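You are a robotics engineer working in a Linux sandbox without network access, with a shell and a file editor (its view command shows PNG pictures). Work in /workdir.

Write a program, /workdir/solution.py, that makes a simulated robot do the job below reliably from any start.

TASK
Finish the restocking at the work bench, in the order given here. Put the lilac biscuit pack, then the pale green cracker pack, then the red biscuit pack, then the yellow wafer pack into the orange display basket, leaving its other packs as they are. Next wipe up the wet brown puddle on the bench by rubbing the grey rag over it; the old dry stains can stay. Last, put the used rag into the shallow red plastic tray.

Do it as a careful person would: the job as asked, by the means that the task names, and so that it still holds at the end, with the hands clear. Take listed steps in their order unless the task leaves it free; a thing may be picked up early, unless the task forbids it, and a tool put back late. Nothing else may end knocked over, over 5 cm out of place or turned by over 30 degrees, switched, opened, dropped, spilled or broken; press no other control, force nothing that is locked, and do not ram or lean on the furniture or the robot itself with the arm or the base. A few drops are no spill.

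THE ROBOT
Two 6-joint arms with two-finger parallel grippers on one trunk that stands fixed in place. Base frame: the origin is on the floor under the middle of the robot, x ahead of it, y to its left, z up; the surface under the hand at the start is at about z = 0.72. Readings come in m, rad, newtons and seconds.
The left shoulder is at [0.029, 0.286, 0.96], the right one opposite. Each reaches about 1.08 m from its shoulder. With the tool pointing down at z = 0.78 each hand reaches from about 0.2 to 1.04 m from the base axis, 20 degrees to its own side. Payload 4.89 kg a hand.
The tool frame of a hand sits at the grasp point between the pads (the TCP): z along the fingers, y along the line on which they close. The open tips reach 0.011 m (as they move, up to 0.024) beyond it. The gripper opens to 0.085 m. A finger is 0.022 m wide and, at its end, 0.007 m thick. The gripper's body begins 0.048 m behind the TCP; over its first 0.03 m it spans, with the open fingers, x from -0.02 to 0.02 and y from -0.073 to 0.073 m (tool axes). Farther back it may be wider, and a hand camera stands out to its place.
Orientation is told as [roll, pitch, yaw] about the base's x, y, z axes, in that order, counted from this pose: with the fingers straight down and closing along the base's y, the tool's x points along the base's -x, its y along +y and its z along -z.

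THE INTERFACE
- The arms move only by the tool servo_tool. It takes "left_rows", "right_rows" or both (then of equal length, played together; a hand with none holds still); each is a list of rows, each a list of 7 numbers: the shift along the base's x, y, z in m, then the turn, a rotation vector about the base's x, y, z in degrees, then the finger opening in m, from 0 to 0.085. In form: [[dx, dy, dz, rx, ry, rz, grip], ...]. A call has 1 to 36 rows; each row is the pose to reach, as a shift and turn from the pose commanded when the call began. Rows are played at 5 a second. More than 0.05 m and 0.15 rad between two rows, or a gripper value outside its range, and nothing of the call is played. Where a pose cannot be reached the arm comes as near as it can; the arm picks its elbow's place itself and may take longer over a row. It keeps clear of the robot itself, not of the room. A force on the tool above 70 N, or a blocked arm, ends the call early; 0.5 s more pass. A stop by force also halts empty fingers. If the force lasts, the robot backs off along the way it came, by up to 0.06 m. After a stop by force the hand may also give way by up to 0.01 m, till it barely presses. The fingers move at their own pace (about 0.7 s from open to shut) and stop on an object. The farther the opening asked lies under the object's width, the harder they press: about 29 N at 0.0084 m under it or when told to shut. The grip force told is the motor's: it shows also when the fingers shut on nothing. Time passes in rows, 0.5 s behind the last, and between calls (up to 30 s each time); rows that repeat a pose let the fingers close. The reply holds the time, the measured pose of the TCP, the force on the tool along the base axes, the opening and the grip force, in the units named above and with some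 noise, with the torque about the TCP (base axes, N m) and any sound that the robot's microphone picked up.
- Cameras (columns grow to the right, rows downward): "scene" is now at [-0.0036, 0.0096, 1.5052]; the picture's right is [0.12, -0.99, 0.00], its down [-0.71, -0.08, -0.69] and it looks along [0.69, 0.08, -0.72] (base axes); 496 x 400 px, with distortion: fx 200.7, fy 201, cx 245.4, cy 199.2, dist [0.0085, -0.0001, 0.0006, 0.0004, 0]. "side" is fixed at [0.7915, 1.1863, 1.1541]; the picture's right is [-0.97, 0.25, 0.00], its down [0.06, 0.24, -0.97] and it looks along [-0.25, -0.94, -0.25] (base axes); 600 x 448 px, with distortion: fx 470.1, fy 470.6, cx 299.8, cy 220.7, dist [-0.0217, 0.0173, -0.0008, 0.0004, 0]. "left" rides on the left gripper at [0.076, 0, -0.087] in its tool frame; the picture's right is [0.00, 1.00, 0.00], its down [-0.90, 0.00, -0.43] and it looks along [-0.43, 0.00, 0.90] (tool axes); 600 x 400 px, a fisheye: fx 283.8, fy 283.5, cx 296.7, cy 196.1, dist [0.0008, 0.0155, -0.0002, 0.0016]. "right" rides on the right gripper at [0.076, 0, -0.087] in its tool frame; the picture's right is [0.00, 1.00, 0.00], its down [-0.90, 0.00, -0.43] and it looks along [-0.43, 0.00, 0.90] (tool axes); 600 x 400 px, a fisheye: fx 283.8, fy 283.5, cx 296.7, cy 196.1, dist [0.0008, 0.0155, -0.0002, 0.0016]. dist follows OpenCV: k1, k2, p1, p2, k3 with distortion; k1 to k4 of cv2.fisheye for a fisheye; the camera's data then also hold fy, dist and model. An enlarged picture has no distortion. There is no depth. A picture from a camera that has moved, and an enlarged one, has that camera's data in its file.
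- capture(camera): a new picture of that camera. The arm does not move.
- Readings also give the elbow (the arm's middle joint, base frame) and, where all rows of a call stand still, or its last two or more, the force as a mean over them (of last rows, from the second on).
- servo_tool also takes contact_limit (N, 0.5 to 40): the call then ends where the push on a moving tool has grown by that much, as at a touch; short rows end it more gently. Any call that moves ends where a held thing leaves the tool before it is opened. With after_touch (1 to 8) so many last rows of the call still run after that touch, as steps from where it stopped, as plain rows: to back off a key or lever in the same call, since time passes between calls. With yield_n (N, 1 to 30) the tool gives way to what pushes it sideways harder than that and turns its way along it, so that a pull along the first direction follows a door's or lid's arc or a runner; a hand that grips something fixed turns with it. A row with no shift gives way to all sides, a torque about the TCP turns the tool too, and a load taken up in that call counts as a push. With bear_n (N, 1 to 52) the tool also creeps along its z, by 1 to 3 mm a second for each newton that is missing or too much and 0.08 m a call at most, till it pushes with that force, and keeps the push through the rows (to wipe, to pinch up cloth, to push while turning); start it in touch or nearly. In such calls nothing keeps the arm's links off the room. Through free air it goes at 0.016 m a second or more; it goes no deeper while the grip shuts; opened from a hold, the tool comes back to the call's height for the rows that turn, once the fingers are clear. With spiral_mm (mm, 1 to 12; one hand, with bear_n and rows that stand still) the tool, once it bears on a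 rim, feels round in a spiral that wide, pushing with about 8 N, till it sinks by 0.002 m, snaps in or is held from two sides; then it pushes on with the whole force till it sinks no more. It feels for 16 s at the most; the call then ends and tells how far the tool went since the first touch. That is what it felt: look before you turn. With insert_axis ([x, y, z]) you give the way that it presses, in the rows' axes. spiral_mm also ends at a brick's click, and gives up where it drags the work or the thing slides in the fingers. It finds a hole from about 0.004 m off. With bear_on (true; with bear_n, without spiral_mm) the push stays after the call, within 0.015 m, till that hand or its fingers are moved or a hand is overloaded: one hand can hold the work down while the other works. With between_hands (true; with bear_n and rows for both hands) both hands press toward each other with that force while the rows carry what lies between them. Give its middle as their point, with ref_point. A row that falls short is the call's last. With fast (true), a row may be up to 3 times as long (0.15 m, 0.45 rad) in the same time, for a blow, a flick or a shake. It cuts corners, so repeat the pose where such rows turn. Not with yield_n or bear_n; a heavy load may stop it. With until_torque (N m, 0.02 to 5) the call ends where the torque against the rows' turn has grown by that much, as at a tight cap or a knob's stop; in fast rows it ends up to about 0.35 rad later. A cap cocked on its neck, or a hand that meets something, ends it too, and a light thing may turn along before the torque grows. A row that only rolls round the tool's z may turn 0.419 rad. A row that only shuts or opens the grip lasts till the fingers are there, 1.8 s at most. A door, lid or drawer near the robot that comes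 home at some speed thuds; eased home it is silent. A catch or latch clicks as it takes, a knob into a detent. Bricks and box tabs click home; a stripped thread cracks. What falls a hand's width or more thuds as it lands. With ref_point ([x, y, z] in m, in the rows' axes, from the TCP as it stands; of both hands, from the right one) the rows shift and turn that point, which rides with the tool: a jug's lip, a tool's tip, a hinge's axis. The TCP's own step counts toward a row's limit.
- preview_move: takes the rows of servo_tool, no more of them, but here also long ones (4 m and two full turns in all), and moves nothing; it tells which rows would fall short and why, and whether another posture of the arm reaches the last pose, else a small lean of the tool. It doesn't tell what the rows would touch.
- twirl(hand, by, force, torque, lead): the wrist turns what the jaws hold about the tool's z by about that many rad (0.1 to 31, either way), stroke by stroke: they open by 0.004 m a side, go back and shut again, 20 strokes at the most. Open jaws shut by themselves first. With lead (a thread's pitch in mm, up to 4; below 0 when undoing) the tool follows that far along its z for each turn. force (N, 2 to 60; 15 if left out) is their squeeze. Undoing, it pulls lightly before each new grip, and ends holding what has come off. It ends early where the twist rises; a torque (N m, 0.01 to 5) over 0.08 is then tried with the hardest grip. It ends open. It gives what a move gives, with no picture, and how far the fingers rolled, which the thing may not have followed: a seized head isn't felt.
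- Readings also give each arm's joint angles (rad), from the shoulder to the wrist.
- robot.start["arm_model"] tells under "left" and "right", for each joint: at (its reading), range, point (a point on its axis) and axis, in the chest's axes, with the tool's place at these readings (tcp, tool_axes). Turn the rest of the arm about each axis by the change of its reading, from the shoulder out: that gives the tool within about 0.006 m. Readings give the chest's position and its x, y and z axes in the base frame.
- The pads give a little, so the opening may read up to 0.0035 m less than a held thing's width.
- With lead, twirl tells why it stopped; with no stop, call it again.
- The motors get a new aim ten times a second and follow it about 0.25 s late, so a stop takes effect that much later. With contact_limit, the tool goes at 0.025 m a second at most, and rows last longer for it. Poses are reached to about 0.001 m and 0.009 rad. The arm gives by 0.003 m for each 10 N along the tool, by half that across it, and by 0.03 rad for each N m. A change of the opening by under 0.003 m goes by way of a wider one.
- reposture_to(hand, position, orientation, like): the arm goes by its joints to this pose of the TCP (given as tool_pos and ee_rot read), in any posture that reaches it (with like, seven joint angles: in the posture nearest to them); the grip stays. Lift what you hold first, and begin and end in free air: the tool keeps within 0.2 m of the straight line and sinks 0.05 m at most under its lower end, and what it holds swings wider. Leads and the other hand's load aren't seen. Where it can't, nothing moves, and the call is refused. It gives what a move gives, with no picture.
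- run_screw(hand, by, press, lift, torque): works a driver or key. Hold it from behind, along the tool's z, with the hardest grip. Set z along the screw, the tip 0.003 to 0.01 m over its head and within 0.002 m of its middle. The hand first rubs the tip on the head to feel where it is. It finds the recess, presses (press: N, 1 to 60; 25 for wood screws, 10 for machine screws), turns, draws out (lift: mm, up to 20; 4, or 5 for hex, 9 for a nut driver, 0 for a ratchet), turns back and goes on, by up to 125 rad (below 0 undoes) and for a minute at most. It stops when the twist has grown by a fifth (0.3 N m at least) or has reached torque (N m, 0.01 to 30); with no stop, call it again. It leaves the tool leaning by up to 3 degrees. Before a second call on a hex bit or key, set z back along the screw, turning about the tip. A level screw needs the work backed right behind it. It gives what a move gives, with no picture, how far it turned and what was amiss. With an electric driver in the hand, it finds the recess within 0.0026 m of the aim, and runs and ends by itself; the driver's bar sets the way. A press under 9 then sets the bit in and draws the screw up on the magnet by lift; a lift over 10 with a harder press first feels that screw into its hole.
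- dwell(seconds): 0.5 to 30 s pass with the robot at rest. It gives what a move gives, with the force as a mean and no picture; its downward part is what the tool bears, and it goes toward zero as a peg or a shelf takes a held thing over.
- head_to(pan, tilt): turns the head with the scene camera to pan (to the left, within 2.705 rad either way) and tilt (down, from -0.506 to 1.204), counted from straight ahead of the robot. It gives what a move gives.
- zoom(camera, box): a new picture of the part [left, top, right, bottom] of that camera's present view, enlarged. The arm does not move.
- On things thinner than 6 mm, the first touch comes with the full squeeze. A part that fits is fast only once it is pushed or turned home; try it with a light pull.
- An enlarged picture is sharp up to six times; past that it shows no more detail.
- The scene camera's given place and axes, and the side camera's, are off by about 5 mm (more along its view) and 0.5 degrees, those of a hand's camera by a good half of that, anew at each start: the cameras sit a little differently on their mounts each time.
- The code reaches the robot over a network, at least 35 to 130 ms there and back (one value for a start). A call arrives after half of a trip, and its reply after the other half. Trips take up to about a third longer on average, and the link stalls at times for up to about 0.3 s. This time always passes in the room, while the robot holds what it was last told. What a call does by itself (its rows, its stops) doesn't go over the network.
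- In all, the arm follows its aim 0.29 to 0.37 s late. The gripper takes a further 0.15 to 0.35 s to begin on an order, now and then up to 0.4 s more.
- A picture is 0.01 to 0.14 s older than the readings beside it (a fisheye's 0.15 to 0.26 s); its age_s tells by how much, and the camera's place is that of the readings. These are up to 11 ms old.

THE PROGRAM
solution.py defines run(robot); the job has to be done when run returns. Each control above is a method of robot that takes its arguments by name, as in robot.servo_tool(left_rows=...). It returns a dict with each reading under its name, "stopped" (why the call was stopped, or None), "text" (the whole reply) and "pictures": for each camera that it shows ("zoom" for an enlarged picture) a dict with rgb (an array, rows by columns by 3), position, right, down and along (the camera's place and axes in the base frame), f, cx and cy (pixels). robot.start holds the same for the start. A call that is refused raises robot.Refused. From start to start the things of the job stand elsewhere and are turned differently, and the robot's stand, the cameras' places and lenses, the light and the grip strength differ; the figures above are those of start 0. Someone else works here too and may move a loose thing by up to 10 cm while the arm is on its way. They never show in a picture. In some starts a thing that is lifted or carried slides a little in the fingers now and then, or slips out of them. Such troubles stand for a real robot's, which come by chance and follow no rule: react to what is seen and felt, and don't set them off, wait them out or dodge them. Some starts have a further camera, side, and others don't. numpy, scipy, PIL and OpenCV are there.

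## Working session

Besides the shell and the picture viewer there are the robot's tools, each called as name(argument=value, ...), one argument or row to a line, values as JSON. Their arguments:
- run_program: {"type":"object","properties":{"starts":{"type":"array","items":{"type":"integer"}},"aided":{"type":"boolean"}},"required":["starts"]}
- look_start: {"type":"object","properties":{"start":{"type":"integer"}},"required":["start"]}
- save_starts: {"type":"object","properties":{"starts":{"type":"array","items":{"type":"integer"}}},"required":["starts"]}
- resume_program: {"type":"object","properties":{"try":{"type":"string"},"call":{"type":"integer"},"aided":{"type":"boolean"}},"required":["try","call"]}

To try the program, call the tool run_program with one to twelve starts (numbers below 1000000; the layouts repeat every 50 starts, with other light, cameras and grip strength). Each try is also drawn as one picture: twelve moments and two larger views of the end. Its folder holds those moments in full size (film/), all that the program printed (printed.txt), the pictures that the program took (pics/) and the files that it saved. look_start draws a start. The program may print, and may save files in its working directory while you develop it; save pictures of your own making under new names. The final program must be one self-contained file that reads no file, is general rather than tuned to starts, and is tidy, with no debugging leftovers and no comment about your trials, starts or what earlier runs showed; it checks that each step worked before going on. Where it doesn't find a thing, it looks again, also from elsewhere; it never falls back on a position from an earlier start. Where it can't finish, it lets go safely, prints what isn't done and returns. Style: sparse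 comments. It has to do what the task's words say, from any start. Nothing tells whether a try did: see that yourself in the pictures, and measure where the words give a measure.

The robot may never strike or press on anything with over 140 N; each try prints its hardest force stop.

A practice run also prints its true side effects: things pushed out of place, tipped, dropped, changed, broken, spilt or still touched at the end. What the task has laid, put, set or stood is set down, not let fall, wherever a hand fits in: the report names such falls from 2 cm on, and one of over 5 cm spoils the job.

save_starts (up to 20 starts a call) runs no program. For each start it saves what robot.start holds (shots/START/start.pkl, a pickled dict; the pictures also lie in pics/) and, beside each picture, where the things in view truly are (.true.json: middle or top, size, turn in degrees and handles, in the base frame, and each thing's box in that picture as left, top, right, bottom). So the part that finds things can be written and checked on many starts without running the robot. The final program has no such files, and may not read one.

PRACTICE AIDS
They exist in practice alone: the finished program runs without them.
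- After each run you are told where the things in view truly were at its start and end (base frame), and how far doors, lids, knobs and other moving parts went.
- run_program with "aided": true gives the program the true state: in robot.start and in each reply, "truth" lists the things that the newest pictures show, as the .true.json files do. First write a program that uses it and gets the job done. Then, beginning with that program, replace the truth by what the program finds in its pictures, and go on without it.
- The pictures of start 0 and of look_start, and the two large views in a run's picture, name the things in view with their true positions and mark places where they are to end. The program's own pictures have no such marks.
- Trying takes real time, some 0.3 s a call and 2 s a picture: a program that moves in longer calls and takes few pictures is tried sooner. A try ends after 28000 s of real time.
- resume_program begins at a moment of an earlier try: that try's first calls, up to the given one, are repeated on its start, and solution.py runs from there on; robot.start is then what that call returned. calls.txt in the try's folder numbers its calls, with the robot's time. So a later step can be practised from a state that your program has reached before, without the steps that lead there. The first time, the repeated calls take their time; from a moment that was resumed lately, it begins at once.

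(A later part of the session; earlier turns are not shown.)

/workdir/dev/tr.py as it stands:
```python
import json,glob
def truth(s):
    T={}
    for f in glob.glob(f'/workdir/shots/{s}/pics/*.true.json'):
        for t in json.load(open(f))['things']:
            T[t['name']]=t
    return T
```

```bash
cd /workdir/dev && cat p3_job.py
```

```text
# ---------------------------------------------------------------- moving and looking

class Unfinished(Exception):
    """A step of the job could not be done."""


class Blocked(Unfinished):
    """An arm did not get where it was sent."""


class Lost(Exception):
    """What the hand held is no longer in it."""


class Body:
    """Motion to absolute poses, and pictures as views."""

    def __init__(self, robot):
        self.robot = robot
        self.readings = dict(robot.start)
        self.grips = dict.fromkeys(SIDE, OPEN)
        self.least_width = dict.fromkeys(SIDE, 0.0)
        self.mounts = {hand: [] for hand in SIDE}
        self.whites = {}
        self.bench = np.zeros(WORKSPACE.shape, bool)

    def tcp(self, hand):
        return np.array(self.readings[hand + "_tool_pos"])

    def rpy(self, hand):
        return np.array(self.readings[hand + "_ee_rot"])

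    def width(self, hand):
        return self.readings[hand + "_gripper_width"]

    def play(self, hand, shifts, **options):
        """One servo call; tells whether it ran to its end."""
        rows = [[*map(float, shift), self.grips[hand]] for shift in shifts]
        self.readings.update(self.robot.servo_tool(**{hand + "_rows": rows}, **options))
        if self.width(hand) < self.least_width[hand] != 0:
            raise Lost
        return not self.readings["stopped"]

    def grip(self, hand, opening):
        self.grips[hand], self.least_width[hand] = float(opening), 0.0
        self.play(hand, np.zeros((2, 6)))
        return self.width(hand)

    def hold(self, hand, least_width):
        """From now on, fingers that close to less than this have lost their load."""
        self.least_width[hand] = least_width

    def shifts(self, hand, points, rpys):
        turns = Rotation.from_euler("xyz", rpys) * Rotation.from_euler("xyz", self.rpy(hand)).inv()
        return np.hstack([points - self.tcp(hand), turns.as_rotvec(degrees=True)])

    def reaches(self, hand, point, rpy):
        row = [*map(float, self.shifts(hand, point, rpy)), self.grips[hand]]
        return "fall short" not in self.robot.preview_move(**{hand + "_rows": [row]})["text"]

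    def path(self, hand, stops, pace):
        """Poses, a row apart, that ease the wrist through stops and turn it the way its last joint allows."""
        points = np.array([self.tcp(hand), *(point for point, _ in stops)], float)
        rpys = np.array([self.rpy(hand), *(rpy for _, rpy in stops)], float)
        arm = posture(hand, points, tool_axes(rpys))
        rpys[:, 2] = arm.heading + arm.roll + wrap(rpys[:, 2] - arm.heading - arm.roll)
        corners = np.hstack([arm.wrist, rpys])

        def tcps(states):
            return states[:, :3] + HAND_LENGTH * tool_axes(states[:, 3:])[..., 2]

        states = [corners[0]] * 2
        for a, b in zip(corners, corners[1:]):
            length = 20 * np.linalg.norm(np.diff(tcps(np.linspace(a, b, 21)), axis=0), axis=1).max()
            steps = max(length / pace, np.abs(b - a)[3:].sum() / 0.135, 1)
            states.extend(np.linspace(a, b, int(np.ceil(steps)) + 1)[1:])
        states = np.array(states + [corners[-1]] * 3)
        states = (states[:-2] + states[1:-1] + states[2:]) / 3
        return tcps(states), states[:, 3:]

    def move(self, hand, stops, pace):
        """Tells whether the last of the stops was reached."""
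        points, rpys = self.path(hand, stops, pace)
        while len(points):
            count = np.cumprod(np.abs(rpys[:36] - rpys[0]).sum(1) < 2.8).sum()
            played = self.play(hand, self.shifts(hand, points[:count], rpys[:count]))
            left = self.shifts(hand, points[count - 1], rpys[count - 1])
            if not played or np.linalg.norm(left[:3]) > 0.009 or np.linalg.norm(left[3:]) > 3:
                return False
            # The next call starts with the pose just reached, which keeps its first row short.
            points, rpys = (part[count - (count < len(part)):] for part in (points, rpys))
        return True

    def follow(self, hand, route, pace=0.04):
        """Follow the stops that route() gives, asking for them anew if the arm is held up."""
        for _ in range(3):
            if self.move(hand, route(), pace):
                return
            self.play(hand, np.zeros((3, 6)))
            pace = min(pace, 0.02)
        raise Blocked(f"the {hand} arm did not reach {np.round(route()[-1][0], 2)}")

    def go(self, hand, point, rpy=None, pace=0.04):
        stops = [(point, self.rpy(hand) if rpy is None else rpy)]
        self.follow(hand, lambda: stops, pace)

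    def above(self, hand, z):
        return within_reach(hand, at_height(self.tcp(hand), z), self.rpy(hand))

    def rise(self, hand, z, pace=0.04):
        if self.tcp(hand)[2] < z - 0.01:
            self.go(hand, self.above(hand, z), pace=pace)

    def travel(self, hand, point, rpy):
        """Go to a pose by way of a height that clears everything on the bench."""
        def route():
            shift, stops = self.shifts(hand, point, rpy), []
            near = 0.04 if min(point[2], self.tcp(hand)[2]) > CARRY_Z else 0.01
            if np.linalg.norm(shift[:2]) > near or np.linalg.norm(shift[3:]) > 5:
                if self.tcp(hand)[2] < TRAVEL_Z - 0.02:
                    stops.append((self.above(hand, TRAVEL_Z), self.rpy(hand)))
                if point[2] < TRAVEL_Z - 0.03:
                    stops.append((within_reach(hand, at_height(point, TRAVEL_Z), rpy), rpy))
            return stops + [(point, rpy)]

        if (np.abs(self.shifts(hand, point, rpy)) > [0.005] * 3 + [1.5] * 3).any():
            self.follow(hand, route)

    def feel(self, hand, point, force):
        """Creep toward a point; tells whether something was touched on the way."""
        way = point - self.tcp(hand)
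        steps = int(np.clip(np.linalg.norm(way) / 0.004, 2, 36))
        shifts = np.linspace(0, 1, steps + 1)[1:, None] * np.append(way, [0, 0, 0])
        return not self.play(hand, shifts, contact_limit=force)

    def view(self, camera, picture):
        view = View(dict(picture), robot_spheres(self.readings), self.whites.get(camera), self.bench)
        self.whites.setdefault(camera, view.white)
        if camera in SIDE:
            axes, mounts = tool_axes(self.rpy(camera)), self.mounts[camera]
            if self.width(camera) > OPEN - 0.002 and len(mounts) < 7:
                offset, fit = mount_error(view, self.tcp(camera), axes, self.width(camera))
                if fit > 0.55:
                    mounts.append(offset)
            if mounts:
                view.picture["position"] = picture["position"] + axes @ np.median(mounts, 0)
        return view

    def look(self, camera):
        return self.view(camera, self.robot.capture(camera=camera)["pictures"][camera])

    def look_from_head(self, point, radius):
        """An enlarged picture of the surroundings of a point."""
        x, y, z = point - np.asarray(self.robot.start["pictures"]["scene"]["position"])
        tilt = min(np.arctan2(-z, np.hypot(x, y)), 1.15)
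        reply = self.robot.head_to(pan=float(np.arctan2(y, x)), tilt=float(tilt))
        self.readings.update(reply)
        picture = self.robot.capture(camera="scene")["pictures"]["scene"]
        size = np.array(picture["rgb"].shape[1::-1])
        half = size * np.clip(picture["f"] * radius / np.linalg.norm([x, y, z]) / size[1], 0.09, 0.45)
        middle = project(picture, point).clip(half, size - half)
        box = [int(v) for v in (*(middle - half), *(middle + half))]
        return self.view("scene", self.robot.zoom(camera="scene", box=box)["pictures"]["zoom"])


def other(hand):
    return "right" if hand == "left" else "left"


def nearer_hand(point):
    return "left" if point[1] > 0 else "right"


def within_reach(hand, point, rpy):
    """The point, shifted to or from the shoulder until the hand can be there."""
    point, axes = np.array(point, float), tool_axes(rpy)
    for _ in range(100):
        stretch = posture(hand, point, axes).stretch
        if 0.2 < stretch < STRETCH_RANGE[1]:
            break
        point[:2] += np.sign(0.5 - stretch) * 0.005 * unit((point - shoulder(hand))[:2])
    return point


def easy_yaw(hand, point, yaw):
    """Of two opposite yaws, the one nearer the middle of the wrist's range."""
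    heading = posture(hand, at_height(point, BENCH_Z), tool_axes([0, 0, 0])).heading
    return heading + wrap(yaw - heading, np.pi)


# ---------------------------------------------------------------- the job

TRAVEL_Z = RIM_Z + 0.08
SURVEY_Z = BENCH_Z + 0.35
SURVEY_SPOTS = ((0.45, 0.25), (0.45, -0.3), (0.75, 0.35), (0.75, -0.35), (0.6, -0.01), (0.6, -0.6))
HOVER = 0.055
RUB_FORCE = 8
SLIDE_FORCE = 3


class Job:
    def __init__(self, robot):
        self.body, self.scene = Body(robot), Scene()
        self.tray = self.rag = self.puddle = None
        self.taken_from = {}
        self.todo = [f"put the {kind.name} into the basket" for kind in PACKS]
        self.todo += ["wipe up the puddle", "put the rag into the tray"]

    def run(self):
        self.survey()
        for kind in PACKS:
            self.restock(kind)
            self.todo.pop(0)
        for step in (self.wipe, self.stow_rag):
            step()
            self.todo.pop(0)

    def park(self, hand):
        self.body.travel(hand, np.array([0.47, 0.56 * SIDE[hand], SURVEY_Z]), [0, 0, 0])

    def travel(self, hand, point, rpy):
        self.park(other(hand))
        self.body.travel(hand, point, rpy)

    def look_at(self, hand, point, z=SURVEY_Z):
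        rpy = [0, 0.15, 0.5 * easy_yaw(hand, point, 0)]
        self.travel(hand, within_reach(hand, at_height(point, z), rpy), rpy)
        return self.body.look(hand)

    def more_views(self, near=None):
        """Views from one place after another, for finding something; both hands must be empty."""
        if near is not None:
            yield self.look_at(nearer_hand(near), near, TRAVEL_Z + 0.04)
        for hand in SIDE:
            self.park(hand)
        yield self.body.look_from_head(np.array([0.58, 0.0, BENCH_Z]), 0.6)
        for spot in SURVEY_SPOTS:
            yield self.look_at(nearer_hand(spot), spot)

    def search(self, name, finder, near=None):
        for view in self.more_views(near):
            found = finder(view)
            if found is not None:
                return found
        raise Unfinished(f"the {name} was not found")

    def on_bench(self, view, kind, least, near=None):
        scene = self.scene

        def accept(fit):
            on_tray = self.tray is not None and outline_distance(TRAY, self.tray, fit.pose) < 0.01
            elsewhere = scene.in_basket(fit.pose) or on_tray and kind.colour in TRAY.colour \
                or WORKSPACE.read(scene.clutter, fit.pose[None])[0] < -0.01 \
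                or near is not None and np.linalg.norm((fit.pose - near)[:2]) > 0.16
            return not elsewhere and stands_out(view, kind, fit)

        return find_on_bench(view, kind, least, accept)

    def see_tray(self, view, least=0.4):
        found = find_on_bench(view, TRAY, least)
        if found is not None:
            self.tray = found.pose
        return found is not None

    # -- first look

    def survey(self):
        body, scene = self.body, self.scene
        pictures = body.robot.start["pictures"]
        views = [body.view(camera, pictures[camera]) for camera in (*SIDE, "scene") if camera in pictures]
        for hand in SIDE:
            self.park(hand)
        views[2:] = [body.look("right"), body.look_from_head(np.array([0.68, 0.0, BENCH_Z]), 0.55)]
        body.bench = WORKSPACE.hull(np.any([view.bare for view in views], 0))
        scene.basket = find_basket(views)
        if scene.basket is None:
            scene.basket = self.search("basket", lambda view: find_basket([view, views[-1]]))
        self.map_basket()

        def first(finder):
            return next((found for found in map(finder, views) if found is not None), None)

        any(self.see_tray(view, 0.6) for view in views)
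        packs = {kind: first(lambda view: self.on_bench(view, kind, 0.75)) for kind in PACKS}
        scene.packs = {kind: found for kind, found in packs.items() if found is not None}
        self.puddle, self.rag = first(find_puddle), first(find_rag)
        bare = np.any([view.bare for view in views], 0)
        basket = (np.abs(to_local(scene.basket, WORKSPACE.xy)) < [0.25, 0.21]).all(-1)
        clutter = np.any([find_clutter(view) for view in views], 0) & ~bare & ~basket
        scene.clutter = WORKSPACE.distance(WORKSPACE.opened(clutter, 0.02))

    def basket_views(self, hands, nearest_first=False):
        """Views into the basket from above, each of which has corrected its pose."""
        body = self.body
        for hand in hands:
            above = at_height(self.scene.basket, RIM_Z + 0.16)
            heading = posture(hand, above, tool_axes([0, 0, 0])).heading
            # The picture's wider side runs along the basket.
            rolls = wrap(self.scene.basket[2] - heading + np.pi * np.array([0.5, -0.5, 0])).clip(-2.8, 2.8)
            if nearest_first:
                now = posture(hand, body.tcp(hand), tool_axes(body.rpy(hand))).roll
                rolls = sorted(rolls[:2], key=lambda roll: abs(roll - now))
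            for roll in rolls:
                rpy = [0, 0.2 if abs(roll) > 0.9 else -0.2, heading + roll]
                self.travel(hand, within_reach(hand, above, rpy), rpy)
                view = body.look(hand)
                if self.track_basket(view):
                    yield view

    def map_basket(self):
        """Fit the basket from above and see where its own packs stand."""
        scene = self.scene
        stock, known = np.ones(BASKET_FLOOR.shape, bool), np.zeros(BASKET_FLOOR.shape, bool)
        middle = (np.abs(BASKET_FLOOR.xy) < [0.15, 0.11]).all(-1)
        hand = nearer_hand(scene.basket)
        for view in self.basket_views((hand, other(hand))):
            found, seen = find_stock(view, scene.basket)
            stock, known = stock & found, known | seen
            if known[middle].mean() > 0.97:
                break
        if known[middle].mean() < 0.7:
            raise Unfinished("the inside of the basket could not be seen")
        scene.stock = BASKET_FLOOR.distance(stock) - 0.003

    def track_basket(self, view):
        pose, fit = refine_basket(view, self.scene.basket)
        if fit < 0.7:
            rough = find_basket([view])
            starts = [self.scene.basket + np.pi * UP] + ([] if rough is None else [rough])
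            better = max((refine_basket(view, start) for start in starts), key=lambda found: found[1])
            pose, fit = better if better[1] > fit + 0.1 else (pose, fit)
        if fit > 0.55:
            self.scene.basket = pose
        return fit > 0.55

    # -- packs

    def restock(self, kind):
        body, scene = self.body, self.scene
        scene.refused.clear()
        scene.landings.clear()
        for _ in range(12):
< truncated lines 345-377 >
...nd found.contrast < 0.75:
                closer = self.look_at(nearer_hand(found.pose), found.pose, TRAVEL_Z)
                found = self.on_bench(closer, kind, 0.68 if count < 3 else 0.5, found.pose)
            if found is None and count % 2 == 0:
                view = next(into_basket, None)
                found = view and find_in_basket(view, kind, scene.basket)
                if found is not None and not scene.landings:
                    scene.landings.append(to_local(scene.basket, found.pose))
            if found is not None:
                return found
        raise Unfinished(f"the {kind.name} was not found")

    def pick(self, kind, plan):
        """Take up a pack; gives the grip as it came out, or None to plan again."""
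        body, scene, hand, grip = self.body, self.scene, plan.hand, plan.grip
        roll = posture(hand, plan.place, tool_axes(plan.rpy)).roll

        def ease(option):
            room, pose = option
            tcp, rpy = self.grasp(kind, grip, pose[2])
            return room[0] - 0.001 * abs(posture(hand, tcp, tool_axes(rpy)).roll - roll)

        yaw = max(scene.pick_options(hand, kind, grip), key=ease)[1][2]
        aim, aim_rpy = self.grasp(kind, grip, yaw)
        opening = body.grips[hand] = scene.opening(kind)
        self.travel(hand, aim + HOVER * UP, aim_rpy)
        if not self.sight(hand, kind):
            return None
        tcp, rpy = self.grasp(kind, grip, yaw)
        if np.linalg.norm(tcp - aim) > 0.02 or abs(wrap(rpy[2] - aim_rpy[2])) > 0.15:
            return None
        if not body.reaches(hand, tcp, rpy):
            raise Blocked(f"the {kind.name} is out of reach")
        body.go(hand, tcp + 0.02 * UP, rpy)
        touched = body.feel(hand, tcp, 4)
        if not self.sight(hand, kind):
            return None
        off = to_local([*self.grasp(kind, grip, yaw)[0][:2], rpy[2]], body.tcp(hand))
        if (np.abs(off) > [0.012, 0.008]).any():
            return None
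        if touched:
            # The tips swing down as they close.
            swing = tip_reach(kind.width) - tip_reach(opening)
            body.go(hand, body.tcp(hand) + swing * UP)
        if abs(body.grip(hand, 0) - kind.width) > 0.006:
            body.grip(hand, opening)
            return None
        body.hold(hand, kind.width - 0.012)
        self.taken_from[hand] = body.tcp(hand), body.rpy(hand)
        del scene.packs[kind]
        return Grip(grip.lean, grip.shift + off[0])

    def grasp(self, kind, grip, yaw):
        """TCP and orientation for gripping a pack where it was last seen, from the end nearest a yaw."""
        (x, y, seen_yaw), base = self.scene.packs[kind][:2]
        tcp, rotation = lying_pose(kind, grip, np.array([x, y, yaw + wrap(seen_yaw - yaw, np.pi)]), base)
        return tcp, rotation.as_euler("xyz")

    def sight(self, hand, kind):
        """Update a pack's pose from the hand's camera; tells whether it is still about there."""
        scene, view = self.scene, self.body.look(hand)
        last = scene.packs.pop(kind).pose
        if scene.in_basket(last):
            found = find_in_basket(view, kind, scene.basket)
        else:
            found = self.on_bench(view, kind, 0.45, last)
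        if found is not None:
            scene.packs[kind] = found
        return found is not None

    def slide_pack(self, kind):
        """Draw a hemmed-in pack into the open with the finger tips; tells whether that could be tried."""
        body, scene = self.body, self.scene
        hand, tcp, rpy, way, room, _ = max((scene.plan_slide(hand, kind, body.bench) for hand in SIDE),
                                           key=lambda slide: slide.score)
        if room < 0 or np.linalg.norm(way) < 0.004:
            return False
        before = scene.packs[kind].pose
        body.grips[hand] = 0.0
        self.travel(hand, tcp + HOVER * UP, rpy)
        if self.sight(hand, kind):
            error = at_height(scene.packs[kind].pose - before, 0)
            if np.linalg.norm(error) < 0.012 and body.feel(hand, tcp + error - 0.02 * UP, 3):
                steps = np.clip(np.arange(-2, 18) / 16, 0, 1)
                body.play(hand, np.outer(steps, [*way, 0, 0, 0]), bear_n=SLIDE_FORCE)
                body.rise(hand, tcp[2] + 0.1, pace=0.02)
                self.sight(hand, kind)
        scene.refused.clear()
        return True

    def lay(self, kind, plan, grip):
        """Carry a held pack to the basket and set it down; tells whether it then lies there."""
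        body, scene, hand = self.body, self.scene, plan.hand
        for attempt in range(6):
            self.travel(hand, plan.entry, plan.rpy)
            view = body.look(hand)
            seen = grip_in_hand(view, kind, grip, body.tcp(hand), body.rpy(hand))
            grip = seen or grip
            if attempt < 3 and (basket_has_moved(view, scene.basket) and self.basket_shift(hand) > 0.006
                                or abs(grip.shift - plan.grip.shift) > 0.008):
                plan = scene.plan(hand, kind, grip)
                continue
            if plan.clearance < 0:
                break
            self.travel(hand, plan.entry, plan.rpy)
            if seen and not scene.blocked:
                body.go(hand, plan.place + 0.025 * unit(plan.entry - plan.place), pace=0.03)
            excess = self.lower(hand, plan)
            if excess < min(0.016 + 0.008 * len(scene.blocked), 0.035):
                body.grip(hand, kind.width + RELEASE_GAP)
                scene.laid[kind] = plan.spot, plan.top + max(excess, 0)
                scene.blocked.clear()
                body.go(hand, plan.entry, pace=0.025)
                return self.check_laid(hand, kind)
            scene.blocked.append(plan.spot)
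            body.go(hand, plan.entry, pace=0.025)
            if len(scene.blocked) == 1:
                self.basket_shift(hand)
            plan = scene.plan(hand, kind, grip)
        return False

    def lower(self, hand, plan):
        """Go down into the basket until the pack rests; tells how much higher than planned that is."""
        body = self.body

        def excess():
            return body.tcp(hand)[2] - plan.place[2]

        try:
            for force in (2.5, 3.5, 3.5):
                before = excess()
                touched = body.feel(hand, plan.place - 0.012 * UP, force)
                if not touched or not 0.006 < excess() < before - 0.002:
                    break
        except Lost:
            if excess() > 0.01:
                raise
        return excess()

    def basket_shift(self, hand):
        """Look at the basket again, and tell how far it was from where it was thought to be."""
        before = self.scene.basket
        next(self.basket_views((hand,), nearest_first=True), None)
        return np.linalg.norm((self.scene.basket - before) * [1, 1, 0.1])

    def check_laid(self, hand, kind):
        """A pack counts as laid if it shows in the basket, or at least nowhere on the bench."""
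        scene, view = self.scene, self.body.look(hand)
        spot, top = scene.laid[kind]
        pose = at_height(to_world(scene.basket, spot[:2]), spot[2] + scene.basket[2])
        if shows_at(view, kind, pose, top):
            return True
        found = find_in_basket(view, kind, scene.basket)
        if found is not None:
            scene.note_laid(kind, found)
            return True
        found = self.on_bench(next(self.more_views()), kind, 0.6)
        if found is not None:
            scene.packs[kind] = found
            del scene.laid[kind]
        return found is None

    # -- rag

    def take_rag(self, hand):
        body = self.body
        for attempt in range(6):
            near = None if self.rag is None else self.rag[1]
            self.rag = self.search("rag", lambda view: find_rag(view, self.tray), near)
            pinch = self.rag[1]
            rpy = [0, 0, easy_yaw(hand, pinch, attempt * 0.8)]
            body.grips[hand] = OPEN
            self.travel(hand, at_height(pinch, BENCH_Z + 0.14), rpy)
            again = find_rag(body.look(hand), self.tray)
            if again is None or np.linalg.norm((again[1] - pinch)[:2]) > 0.035:
                self.rag = again
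                continue
            body.go(hand, at_height(pinch, BENCH_Z + 0.07))
            body.feel(hand, at_height(pinch, BENCH_Z + 0.025), 6)
            if bared_share(body.look(hand), again[0]) > 0.12 + 0.1 * attempt:
                continue
            body.grips[hand] = 0.0
            body.play(hand, np.outer([0, 0, 0.3, 0.6, 1, 1, 1], [0, 0, 0.005, 0, 0, 0]))
            if body.width(hand) > 0.005:
                body.hold(hand, 0.0012)
                self.taken_from[hand] = body.tcp(hand), body.rpy(hand)
                return
            body.grip(hand, OPEN)
        raise Unfinished("the rag could not be picked up")

    def with_rag(self, hand, action):
        """Do something with the rag in hand, picking it up again whenever it is lost."""
        for _ in range(5):
            try:
                if not self.body.least_width[hand]:
                    self.take_rag(hand)
                return action()
            except Lost:
                self.rag = None, self.body.tcp(hand)
                self.body.grip(hand, OPEN)
        raise Unfinished("the rag keeps slipping out of the hand")

    def wipe(self):
        body, hand = self.body, "left"
        near = None if self.puddle is None else self.puddle.mean(0)
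        wet = self.puddle = self.search("puddle", find_puddle, near)
        patch = Grid(wet.mean(0), np.ptp(wet, axis=0) / 2 + 0.09, 0.0015)
        puddle = patch.grown(patch.marked(wet), 0.002)
        from_puddle = patch.distance(puddle)
        middle = at_height(wet.mean(0), BENCH_Z)
        self.park(hand)
        tint, _ = brown_tint(body.look_from_head(middle, 0.17), patch)
        stains = patch.grown(patch.large((tint > 0.018) & (from_puddle > 0.025), 3e-5), 0.015)
        watched = (from_puddle < 0.06) & ~stains

        for _ in range(4):
            self.with_rag(hand, lambda: self.rub(hand, wet))
            tint, seen = brown_tint(body.look_from_head(middle, 0.17), patch)
            film = patch.large((tint > 0.022) & seen & watched, 3e-5) | puddle & ~seen
            if not film.any():
                return
            wet = patch.xy[film]
        if patch.area(film) > 0.05 * patch.area(puddle):
            raise Unfinished("a wet film still shows where the puddle was")

    def rub(self, hand, wet):
        """Rub to and fro over wet points, keeping off the tray, then lift the rag out of the view."""
        body = self.body
        body.rise(hand, TRAVEL_Z)
        middle = wet.mean(0)
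        self.see_tray(body.look_from_head(at_height(middle if self.tray is None else self.tray, BENCH_Z), 0.3))
        away = np.array([0.0, -SIDE[hand]])
        if self.tray is not None:
            away = tray_push(self.tray, middle[None])[1][0]
        frame = np.array([*middle, np.arctan2(away[1], away[0]) - np.pi / 2])
        local = to_local(frame, wet)
        low, high = local.min(0) - [0.025, 0.008], local.max(0) + [0.025, 0.008]
        lanes = np.linspace(high[1], low[1], int((high[1] - low[1]) / 0.018) + 2)
        lanes = np.append(lanes, (lanes[:0:-1] + lanes[-2::-1]) / 2)
        stroke = np.linspace(low[0], high[0], int((high[0] - low[0]) / 0.02) + 2)
        path = to_world(frame, [(x, y) for i, y in enumerate([*lanes, high[1]]) for x in stroke[::(-1) ** i]])
        if self.tray is not None:
            gap, outward = tray_push(self.tray, path)
            path += np.clip(0.04 - gap, 0, 0.04)[:, None] * outward

        self.travel(hand, at_height(path[0], TRAVEL_Z), [0, 0, easy_yaw(hand, middle, frame[2])])
        body.go(hand, at_height(path[0], BENCH_Z + 0.065), pace=0.025)
        body.feel(hand, at_height(path[0], BENCH_Z + 0.02), 5)
        for part in np.array_split(path, len(path) // 34 + 1):
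            shifts = np.pad(part - body.tcp(hand)[:2], ((1, 1), (0, 4)))
            shifts[-1] = shifts[-2]
            if not body.play(hand, shifts, bear_n=RUB_FORCE):
                break
        body.rise(hand, TRAVEL_Z, pace=0.03)
        body.go(hand, at_height(self.puddle.mean(0) + [0.08, 0.25 * SIDE[hand]], TRAVEL_Z))

    def stow_rag(self):
        body, hand = self.body, "left"
        for _ in range(4):
            self.with_rag(hand, lambda: self.lay_rag(hand))
            view = body.look(hand)
            self.see_tray(view)
            self.rag = find_rag(view, self.tray) or self.search(
                "rag", lambda other_view: find_rag(other_view, self.tray), self.tray)
            inside = (outline_distance(TRAY, self.tray, self.rag[0]) < 0).mean()
            if inside > 0.93:
                return
        if inside < 0.75:
            raise Unfinished("the rag hangs out of the tray")

    def tray_views(self, hand):
        """Views in which to look for the tray while one hand holds the rag."""
        body = self.body
        yield body.look(hand)
        yield body.look_from_head(at_height(body.tcp(hand), BENCH_Z), 0.35)
        yield from self.more_views()

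    def lay_rag(self, hand):
        body = self.body
        body.rise(hand, TRAVEL_Z)
        for _ in range(4):
            aim = self.tray
            if aim is not None:
                self.travel(hand, at_height(aim, TRAVEL_Z), [0, 0, easy_yaw(hand, aim, aim[2] + np.pi / 2)])
            if not any(self.see_tray(view) for view in self.tray_views(hand)):
                raise Unfinished("the tray was not found")
            if aim is not None and np.linalg.norm((self.tray - aim)[:2]) < 0.03:
                break
        body.go(hand, at_height(self.tray, BENCH_Z + 0.19), [0, 0, easy_yaw(hand, self.tray, self.tray[2])])
        body.go(hand, at_height(self.tray, BENCH_Z + 0.075), pace=0.015)
        body.feel(hand, at_height(self.tray, BENCH_Z + 0.033), 3)
        body.grip(hand, min(OPEN, body.width(hand) + 0.04))
        body.rise(hand, BENCH_Z + 0.13, pace=0.015)
        body.grips[hand] = OPEN
        body.rise(hand, TRAVEL_Z + 0.03)

    # -- giving up

    def put_back(self, hand):
        """Set what a hand still holds down where it was taken from."""
        body = self.body
        if body.least_width[hand]:
            tcp, rpy = self.taken_from[hand]
            with suppress(Lost):
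                self.travel(hand, tcp + 0.05 * UP, rpy)
                body.feel(hand, tcp, 4)
            body.grip(hand, min(OPEN, max(body.width(hand) + 0.01, 0.05)))
        body.rise(hand, TRAVEL_Z - 0.02, pace=0.025)

    def let_go(self):
        for step in (self.put_back, self.park):
            for hand in SIDE:
                with suppress(Unfinished, Lost, self.body.robot.Refused):
                    step(hand)


def run(robot):
    job = Job(robot)
    try:
        job.run()
    except (Unfinished, robot.Refused) as problem:
        print(f"Stopped: {problem}. Not done: {'; '.join(job.todo)}.")
    finally:
        job.let_go()
```

```bash
cd /workdir/dev && sed -n 338,390p p3_job.py; cat p9_debug.py; cat ed.py; cat t9.py; cat t4.py; cat x_drop.py; cat sm.sh lg.sh dr.sh
```

```text
    # -- packs

    def restock(self, kind):
        body, scene = self.body, self.scene
        scene.refused.clear()
        scene.landings.clear()
        for _ in range(12):
            if kind not in scene.packs:
                scene.packs[kind] = self.locate(kind)
            plan = max((scene.plan(hand, kind) for hand in SIDE), key=lambda p: p.score)
            room = max(room[0] for room, _ in scene.pick_options(plan.hand, kind, plan.grip))
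            try:
                if room > 0.003 or not self.slide_pack(kind):
                    if room < -0.003:
                        break
                    grip = self.pick(kind, plan)
                    if grip is not None and self.lay(kind, plan, grip):
                        return
            except Lost:
                scene.landings.clear()
                body.grip(plan.hand, kind.width)
            except Blocked:
                hand = min(SIDE, key=lambda side: body.tcp(side)[2])
                scene.refused.append((hand, tool_axes(body.rpy(hand))))
                scene.blocked.append(plan.spot)
            for hand in SIDE:
                self.put_back(hand)
        found = scene.packs.pop(kind, None) or self.locate(kind)
        if not scene.in_basket(found.pose):
            raise Unfinished(f"the {kind.name} could not be brought into the basket")
        print(f"The {kind.name} fell into the basket and could not be taken up again to be set down.")
        scene.note_laid(kind, found)

    def locate(self, kind):
        """Find a pack anew, on the bench or in the basket."""
        scene = self.scene
        into_basket = self.basket_views((nearer_hand(scene.basket),))
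        for count, view in enumerate(self.more_views()):
            found = self.on_bench(view, kind, 0.45)
            if found is not None and found.contrast < 0.75:
                closer = self.look_at(nearer_hand(found.pose), found.pose, TRAVEL_Z)
                found = self.on_bench(closer, kind, 0.68 if count < 3 else 0.5, found.pose)
            if found is None and count % 2 == 0:
                view = next(into_basket, None)
                found = view and find_in_basket(view, kind, scene.basket)
                if found is not None and not scene.landings:
                    scene.landings.append(to_local(scene.basket, found.pose))
            if found is not None:
                return found
        raise Unfinished(f"the {kind.name} was not found")

    def pick(self, kind, plan):
        """Take up a pack; gives the grip as it came out, or None to plan again."""


# ---- debug harness (practice only)
import pickle, time, traceback
_LOG=open('log.txt','w'); _V=[]; _J={}
def _fmt(x):
    if isinstance(x,Kind): return x.colour
    if isinstance(x,Plan): return 'Plan(%s lean%.0f sh%.0f spot%s rpy%s place%s clr%.0f sc%.0f)'%(x.hand,np.degrees(x.grip.lean),x.grip.shift*1000,_fmt(x.spot),_fmt(x.rpy),_fmt(x.place),x.clearance*1000,x.score*1000)
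    if isinstance(x,View): return 'V%d'%getattr(x,'n',-1)
    if isinstance(x,np.ndarray): return '['+' '.join('%.3f'%v for v in x.ravel())+']' if x.size<8 else 'arr%s'%(x.shape,)
    if isinstance(x,(float,np.floating)): return '%.4f'%x
    if isinstance(x,(list,tuple)): return '('+','.join(_fmt(v) for v in x)+')'
    if isinstance(x,(str,bool,int,np.bool_)) or x is None: return str(x)
    return '.'
def _say(*a):
    print('%6.1f'%_J['j'].body.readings['clock'] if _J else '',*a,file=_LOG,flush=True)
def _trace(owner,name):
    f=owner[name] if isinstance(owner,dict) else getattr(owner,name)
    def g(*a,**k):
        try: r=f(*a,**k)
        except Exception as e:
            _say(name,_fmt(a),'RAISED',repr(e)); raise
        _say(name,_fmt(a),'->',_fmt(r)); return r
    if isinstance(owner,dict): owner[name]=g
    else: setattr(owner,name,g)
for _n in 'bared_share find_on_bench shows_at find_basket refine_basket find_in_basket find_puddle find_rag grip_in_hand basket_has_moved'.split():
    if _n in globals(): _trace(globals(),_n)
for _c,_ns in ((Scene,'plan plan_slide'),(Job,'pick lay lower locate take_rag rub lay_rag slide_pack basket_shift wipe stow_rag survey let_go nudge_pack'),(Body,'')):
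    for _n in _ns.split():
        if hasattr(_c,_n): _trace(_c,_n)
_fo=fit_outline
def fit_outline(view,l,kind,seeds,base):
    r=_fo(view,l,kind,seeds,base)
    if base==0: _say('inhand',_fmt(r))
    return r
_play=Body.play
def _p(self,hand,shifts,**o):
    goal=self.tcp(hand)+shifts[-1][:3]
    try: return _play(self,hand,shifts,**o)
    finally:
        r=self.readings; ex=[l[:130] for l in r['text'].split('\n') if not l.startswith(('left','right','clock','chest','head'))]
        if np.linalg.norm(goal-self.tcp(hand))>0.012 and not r['stopped'] and not o: ex=[r['text'].replace('\n',' | ')]
        _say('  play',hand,len(shifts),o or '',_fmt(self.tcp(hand)),_fmt(self.rpy(hand)),'err%.0f'%(1000*np.linalg.norm(goal-self.tcp(hand))),'F',r[hand+'_ft_force'],'w',self.width(hand),r[hand+'_finger_force'],*ex)
Body.play=_p
_view=Body.view
def _v(self,camera,picture):
    v=_view(self,camera,picture); v.n=len(_V)
    _V.append((dict(v.picture),{k:x for k,x in self.readings.items() if k.startswith(('left','right','clock','truth'))},camera)); return v
Body.view=_v
_init=Job.__init__
def _i(self,robot):
    _init(self,robot); _J['j']=self
Job.__init__=_i
_run=run
def run(robot):
    t=time.process_time()
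    try: _run(robot)
    finally:
        j=_J['j']; _say('cpu',time.process_time()-t,'todo',j.todo)
        pickle.dump(_V,open('views.pkl','wb')); pickle.dump((j.scene.basket,j.scene.stock,j.scene.clutter<0),open('scene.pkl','wb'))
def sub(path, old, new):
    s=open(path).read()
    assert s.count(old)==1, (s.count(old), old[:80])
    open(path,'w').write(s.replace(old,new))
def between(path, a, b, new):
    s=open(path).read()
    assert s.count(a)==1, (s.count(a), a)
    i=s.index(a); j=s.index(b,i+1) if b else len(s)
    open(path,'w').write(s[:i]+new+s[j:])
V,P,J,D='p1_vision.py','p2_plan.py','p3_job.py','p9_debug.py'
from lib import *
from tr import truth
import glob,re
np.set_printoptions(linewidth=200,suppress=True)
rows=[]
for f in sorted(glob.glob('/workdir/runs/0*/log.txt')):
    run=f.split('/')[3]; s=int(run.split('start')[1])%50
    if run<'009': continue
    T=truth(s); rag=np.array(T['dust rag']['centre'][:2]); t=T.get('orange display basket',{'top':rag+[0.284,-0.369],'yaw':90})
    b=np.array([*t['top'][:2],np.radians(t['yaw'])])
    for l in open(f):
        m=re.search(r'play (\w+) \d+ (.*?) ?\[(\S+) (\S+) (\S+)\] \[(\S+) (\S+) (\S+)\] err',l)
        if not m: continue
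        v=np.array([float(x) for x in m.groups()[2:]])
        if v[0]<0.7 or v[2]>0.8: continue
        if run=='013_start38' and float(l.split()[0])>315: continue
        a=posture(m[1],v[:3],tool_axes(v[3:])); u=unit(a.forearm_end-a.elbow)
        d=lambda p,q:wall_distance(b,np.linspace(p,q,30)).min()*1000
        rows.append((run,l.split()[0],'leant' in l,np.array([d(a.forearm_end,a.elbow),*to_local(b,a.forearm_end)*1000,1000*(a.forearm_end[2]-RIM_Z),np.degrees(np.arcsin(u[2])),np.degrees(wrap(a.heading-b[2]))]).round()))
seen=set()
for r in sorted(rows,key=lambda r:r[3][0]):
    key=(r[0],int(float(r[1])//12),r[2])
    if key not in seen and r[3][0]<90: seen.add(key); print(*r)
from lib import *
from tr import truth
import time,sys
np.set_printoptions(precision=0,suppress=True,linewidth=200)
N=['tea biscuit pack','cracker pack','cream biscuit pack','wafer pack']
def scene(s):
    T=truth(s); rag=np.array(T['dust rag']['centre'][:2]); t=T.get('orange display basket',{'top':rag+[0.284,-0.369],'yaw':90})
    S=Scene(); S.basket=np.array([*t['top'][:2],np.radians(t['yaw'])]); x,y=np.moveaxis(BASKET_FLOOR.xy,-1,0)
    S.stock=BASKET_FLOOR.distance(((x<-0.049)&(y>-0.105)|(x>0.086)&(y>0.052))&(abs(x)<0.19)&(abs(y)<0.14))
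    S.packs={k:Outline(np.array([*T[n]['centre'][:2],np.radians(T[n]['yaw'])]),BENCH_Z,1,1) for k,n in zip(PACKS,N) if n in T}
    return S
if __name__=='__main__':
  for s in map(int,sys.argv[1:]):
    S=scene(s)
    print('start',s,S.basket*100,end=': ')
    for k in PACKS:
        if k not in S.packs: continue
        t0=time.time(); P=[S.plan(h,k) for h in SIDE]; p=max(P,key=lambda p:p.score)
        room=max(r[0] for r,_ in S.pick_options(p.hand,k,p.grip))
        print(p.hand[0],'c%.0f r%.0f l%.0f'%(p.clearance*1000,room*1000,np.degrees(p.grip.lean)),p.spot[:2]*1000,'t%.0f'%(p.top*1000-726),end=' | ')
        S.laid[k]=(p.spot,p.top); del S.packs[k]
    print('%.1fs'%(time.time()-t0))

# forced slips above the basket (practice only)
_rng=np.random.default_rng(); _dropped={}
_lay0=Job.lay
def _lay(self,kind,plan,grip):
    if not _dropped:
        seed=int(abs(self.body.robot.start['pictures']['scene']['position'][0])*1e7)
        _dropped['rng']=np.random.default_rng(seed); _dropped['kinds']=[PACKS[i] for i in _dropped['rng'].permutation(4)[:2]]
    if kind in _dropped['kinds']:
        _dropped['kinds'].remove(kind); r=_dropped['rng']; b=self.body; h=plan.hand
        self.travel(h,plan.entry,plan.rpy)
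        if r.uniform()<0.5: b.go(h,plan.entry+r.uniform(0,0.6)*(plan.place-plan.entry),pace=0.03)
        else: b.go(h,plan.entry+np.array([r.uniform(-0.12,0),r.uniform(-0.08,0.03),0.01]),plan.rpy+[0,0,r.uniform(-0.3,0.3)])
        b.grip(h,OPEN); b.grip(h,0); _say('FORCED DROP',kind.colour); raise Lost
    return _lay0(self,kind,plan,grip)
Job.lay=_lay
# summary of anomalies in a batch
for d in /workdir/runs/$1_*; do r=$(basename $d); echo "== $r"; sh /workdir/dev/lg.sh $r 8 5000 ${2:-150} | sed 's/Plan([^)]*)/P/' | grep "None$\|False$\|RAISED\|moved.*True\|thud\|left the\|slide_pack\|basket_shift\|lower.*-> 0.0[1-9]\|clock:" | grep -v "has_moved.*False\|survey\|let_go\|take_rag.*None\|rub (.*None\|wipe (\|_rag (left) -> None\|stow_rag (.) -> None"; done
# usage: lg.sh run from to
awk -v a=$2 -v b=$3 '$1>=a && $1<=b' /workdir/runs/$1/log.txt | sed 's/(\.,/(/; s/stopped in row/STOP/; s/(left hand): //; s/(right hand): //; s/the force on the tool changed by as much as was asked/touch/; s/; the commanded.*//' | sed 's/Plan([^)]*),\?\(.*->\|.*RAISED\)/P\1/' | cut -c1-${4:-210}
# what happened after each forced drop / slip
sh /workdir/dev/lg.sh $1 0 5000 ${2:-150} | awk '/FORCED|left the tool/{on=1} on{print} /lay \(.*-> True/{on=0} /take_rag|find_puddle/{on=0}' | grep -v "plan (\|inhand\|has_moved\|grip_in_hand\|refine_basket" | grep -v "  play [a-z]* [0-9]*  " | sed 's/Plan([^)]*)/P/'
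```

```bash
cd /workdir && grep -l "leant" runs/*/log.txt; grep -h "leant\|blocked" runs/*/log.txt | cut -c1-420; cd dev; python3 t9.py | head -50
```

```text
runs/010_start2/log.txt
runs/010_start3/log.txt
runs/013_start38/log.txt
 133.2   play left 36 {'contact_limit': 2.5} [0.982 0.041 0.764] [0.131 -0.447 -0.051] err19 F [-0.7, 0.9, -0.6] w 0.0557 29.4 the left forearm leant on something, up to 57 N hardest press of base, trunk or arm so far: 57 N
 135.2   play left 4 {'contact_limit': 3.5} [0.987 0.045 0.770] [0.122 -0.476 -0.040] err26 F [-1.6, -0.6, -1.1] w 0.0557 29.6 the left forearm leant on something, up to 126 N hardest press of base, trunk or arm so far: 126 N stops so far: 1 stopped in row 4 (left hand): the arm was blocked (forearm on something outside); the commanded pose is now the measured one
 136.7   play left 2  [0.987 0.046 0.769] [0.120 -0.473 -0.040] err2 F [-0.1, -1.0, -0.1] w 0.0623 0.0 the left forearm leant on something, up to 18 N hardest press of base, trunk or arm so far: 126 N stops so far: 1
 139.6   play left 11  [0.953 0.054 0.951] [0.122 -0.467 -0.040] err4 F [0.2, 0.3, 0.2] w 0.0623 0.1 the left forearm leant on something, up to 14 N hardest press of base, trunk or arm so far: 126 N stops so far: 1
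 139.2   play left 9 {'contact_limit': 2.5} [0.976 0.041 0.762] [0.141 -0.431 -0.042] err18 F [0.1, 0.2, -0.9] w 0.0543 25.6 the left forearm leant on something, up to 59 N hardest press of base, trunk or arm so far: 59 N
 140.7   play left 2  [0.976 0.041 0.762] [0.145 -0.433 -0.042] err1 F [-0.2, 0.0, -0.1] w 0.0629 0.1 the left forearm leant on something, up to 60 N hardest press of base, trunk or arm so far: 60 N
 143.7   play left 11  [0.950 0.053 0.935] [0.151 -0.414 -0.045] err20 F [0.1, 0.0, 0.5] w 0.0622 0.0 clock: 143.7 | left_tool_pos: [0.9504, 0.0528, 0.9347] | left_ee_rot: [0.151, -0.414, -0.045] | left_ft_force: [0.1, 0.0, 0.5] | left_ft_torque: [0.03, -0.04, 0.03] | left_gripper_width: 0.0622 | left_finger_force: 0.0 | left_joint angles: [0.314, 1.173, 0.0, 0.414, 1.948, 1.824, 0.255] | left_elbow: [0.4298, 0.2917,
 313.9   play right 19 {'contact_limit': 3} [0.969 -0.058 0.787] [-0.382 -0.302 1.236] err37 F [0.7, -0.2, -1.0] w 0.0001 24.4 the right forearm leant on something, up to 81 N hardest press of base, trunk or arm so far: 80 N stops so far: 1 stopped in row 19 (right hand): the arm was blocked (forearm on something outside); the commanded pose is now the measured one
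 318.6   play right 20 {'bear_n': 3} [1.006 -0.017 0.777] [-0.395 -0.309 1.239] err17 F [-1.0, 0.1, -0.3] w 0.0001 23.7 the right forearm leant on something, up to 37 N hardest press of base, trunk or arm so far: 80 N stops so far: 1
 321.0   play right 8  [0.995 -0.022 0.860] [-0.382 -0.302 1.235] err11 F [0.4, -0.4, 0.0] w 0.0001 24.1 the right forearm leant on something, up to 39 N hardest press of base, trunk or arm so far: 80 N stops so far: 1
010_start2 133.2 True [  61.  253.  129.   57.   -9. -108.]
010_start3 139.2 True [  61.  250.  132.   59.  -10. -108.]
009_start0 182.7 False [  63.  264.  152.   52.  -10. -100.]
009_start5 174.3 False [  64.  258.  152.   58.   -8. -100.]
010_start7 200.0 False [  64.  221.  134.   64.  -13. -107.]
010_start8 48.2 False [  64.  242.  157.   62.   -9. -101.]
009_start4 65.4 False [  65.  246.  157.   62.  -10. -101.]
009_start5 220.7 False [  65. -189.  178.   65.   -8.  -72.]
010_start6 161.8 False [  65. -192.  179.   65.   -9.  -72.]
013_start11 136.6 False [  65.  243.  157.   63.   -9. -101.]
013_start38 110.3 False [  66. -228.  157.   66.   -9.  -79.]
009_start5 64.1 False [  68.  247.  157.   65.   -9. -101.]
010_start6 48.1 False [  68.  251.  158.   63.  -10. -101.]
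010_start8 116.5 False [  68.  264.  153.   59.   -9. -100.]
009_start0 234.0 False [  70. -198.  179.   70.  -10.  -73.]
010_start6 115.1 False [  70.  266.  155.   60.  -11. -100.]
010_start7 52.1 False [  70.  240.  120.   70.   -9. -105.]
010_start8 79.6 False [  71.  256.  154.   66.   -9. -100.]
012_start11 164.2 False [  72.  243.  157.   70.   -9. -101.]
009_start17 123.1 False [ 73. -92. 201.  73. -15. -17.]
009_start2 60.0 False [  73. -113.  123.   66.   -9.  -74.]
009_start5 120.1 False [  73.  249.  156.   70.   -9. -101.]
010_start3 41.5 False [  73. -104.  130.   67.  -11.  -73.]
013_start10 258.6 False [  73.  205.  130.   73.   -9. -108.]
013_start14 78.2 False [  73.  235.  159.   72.   -9. -102.]
009_start4 182.7 False [ 74. 269. 153.  63. -10. -99.]
010_start2 46.4 False [  74. -121.  124.   67.  -10.  -74.]
010_start8 146.0 False [  74.  219.  163.   74.   -9. -103.]
013_start11 334.2 False [  74.  203.  170.   74.  -10. -104.]
013_start11 336.0 False [  74.  203.  171.   74.  -11. -104.]
013_start38 313.9 True [  74. -210.  203.   71.  -21.  -77.]
013_start38 150.6 False [  75. -165.  174.   75.   -9.  -74.]
009_start0 63.8 False [  76.  220.  163.   76.   -9. -103.]
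009_start4 139.1 False [  77.  202.  173.   77.  -11. -104.]
010_start7 88.1 False [  77.  243.  119.   77.   -9. -105.]
012_start11 152.4 False [  77.  265.  158.   67.  -11. -100.]
013_start11 169.1 False [  77.  240.  157.   76.   -8. -102.]
013_start18 215.8 False [  77.  262.  132.   71.  -11. -107.]
013_start18 217.6 False [  77.  262.  132.   71.  -11. -107.]
012_start3 174.3 False [  78.  264.  129.   71.  -10. -107.]
013_start38 235.3 False [  78. -173.  185.   78.  -14.  -74.]
013_start10 132.6 False [  79.  248.  118.   78.   -9. -105.]
010_start6 83.0 False [  80.  250.  157.   76.   -9. -101.]
010_start6 84.6 False [  80.  250.  157.   76.   -9. -101.]
012_start13 60.2 False [  80. -171.  159.   80.   -8.  -78.]
013_start10 270.7 False [  80.  193.  155.   80.  -15. -109.]
010_start7 160.7 False [  81. -168.  134.   75.  -13.  -74.]
013_start14 109.8 False [  81.  250.  156.   78.   -9. -101.]
013_start14 171.0 False [  81.  158.  180.   81.   -9. -108.]
012_start11 313.6 False [ 83. 281. 151.  64. -10. -99.]
```

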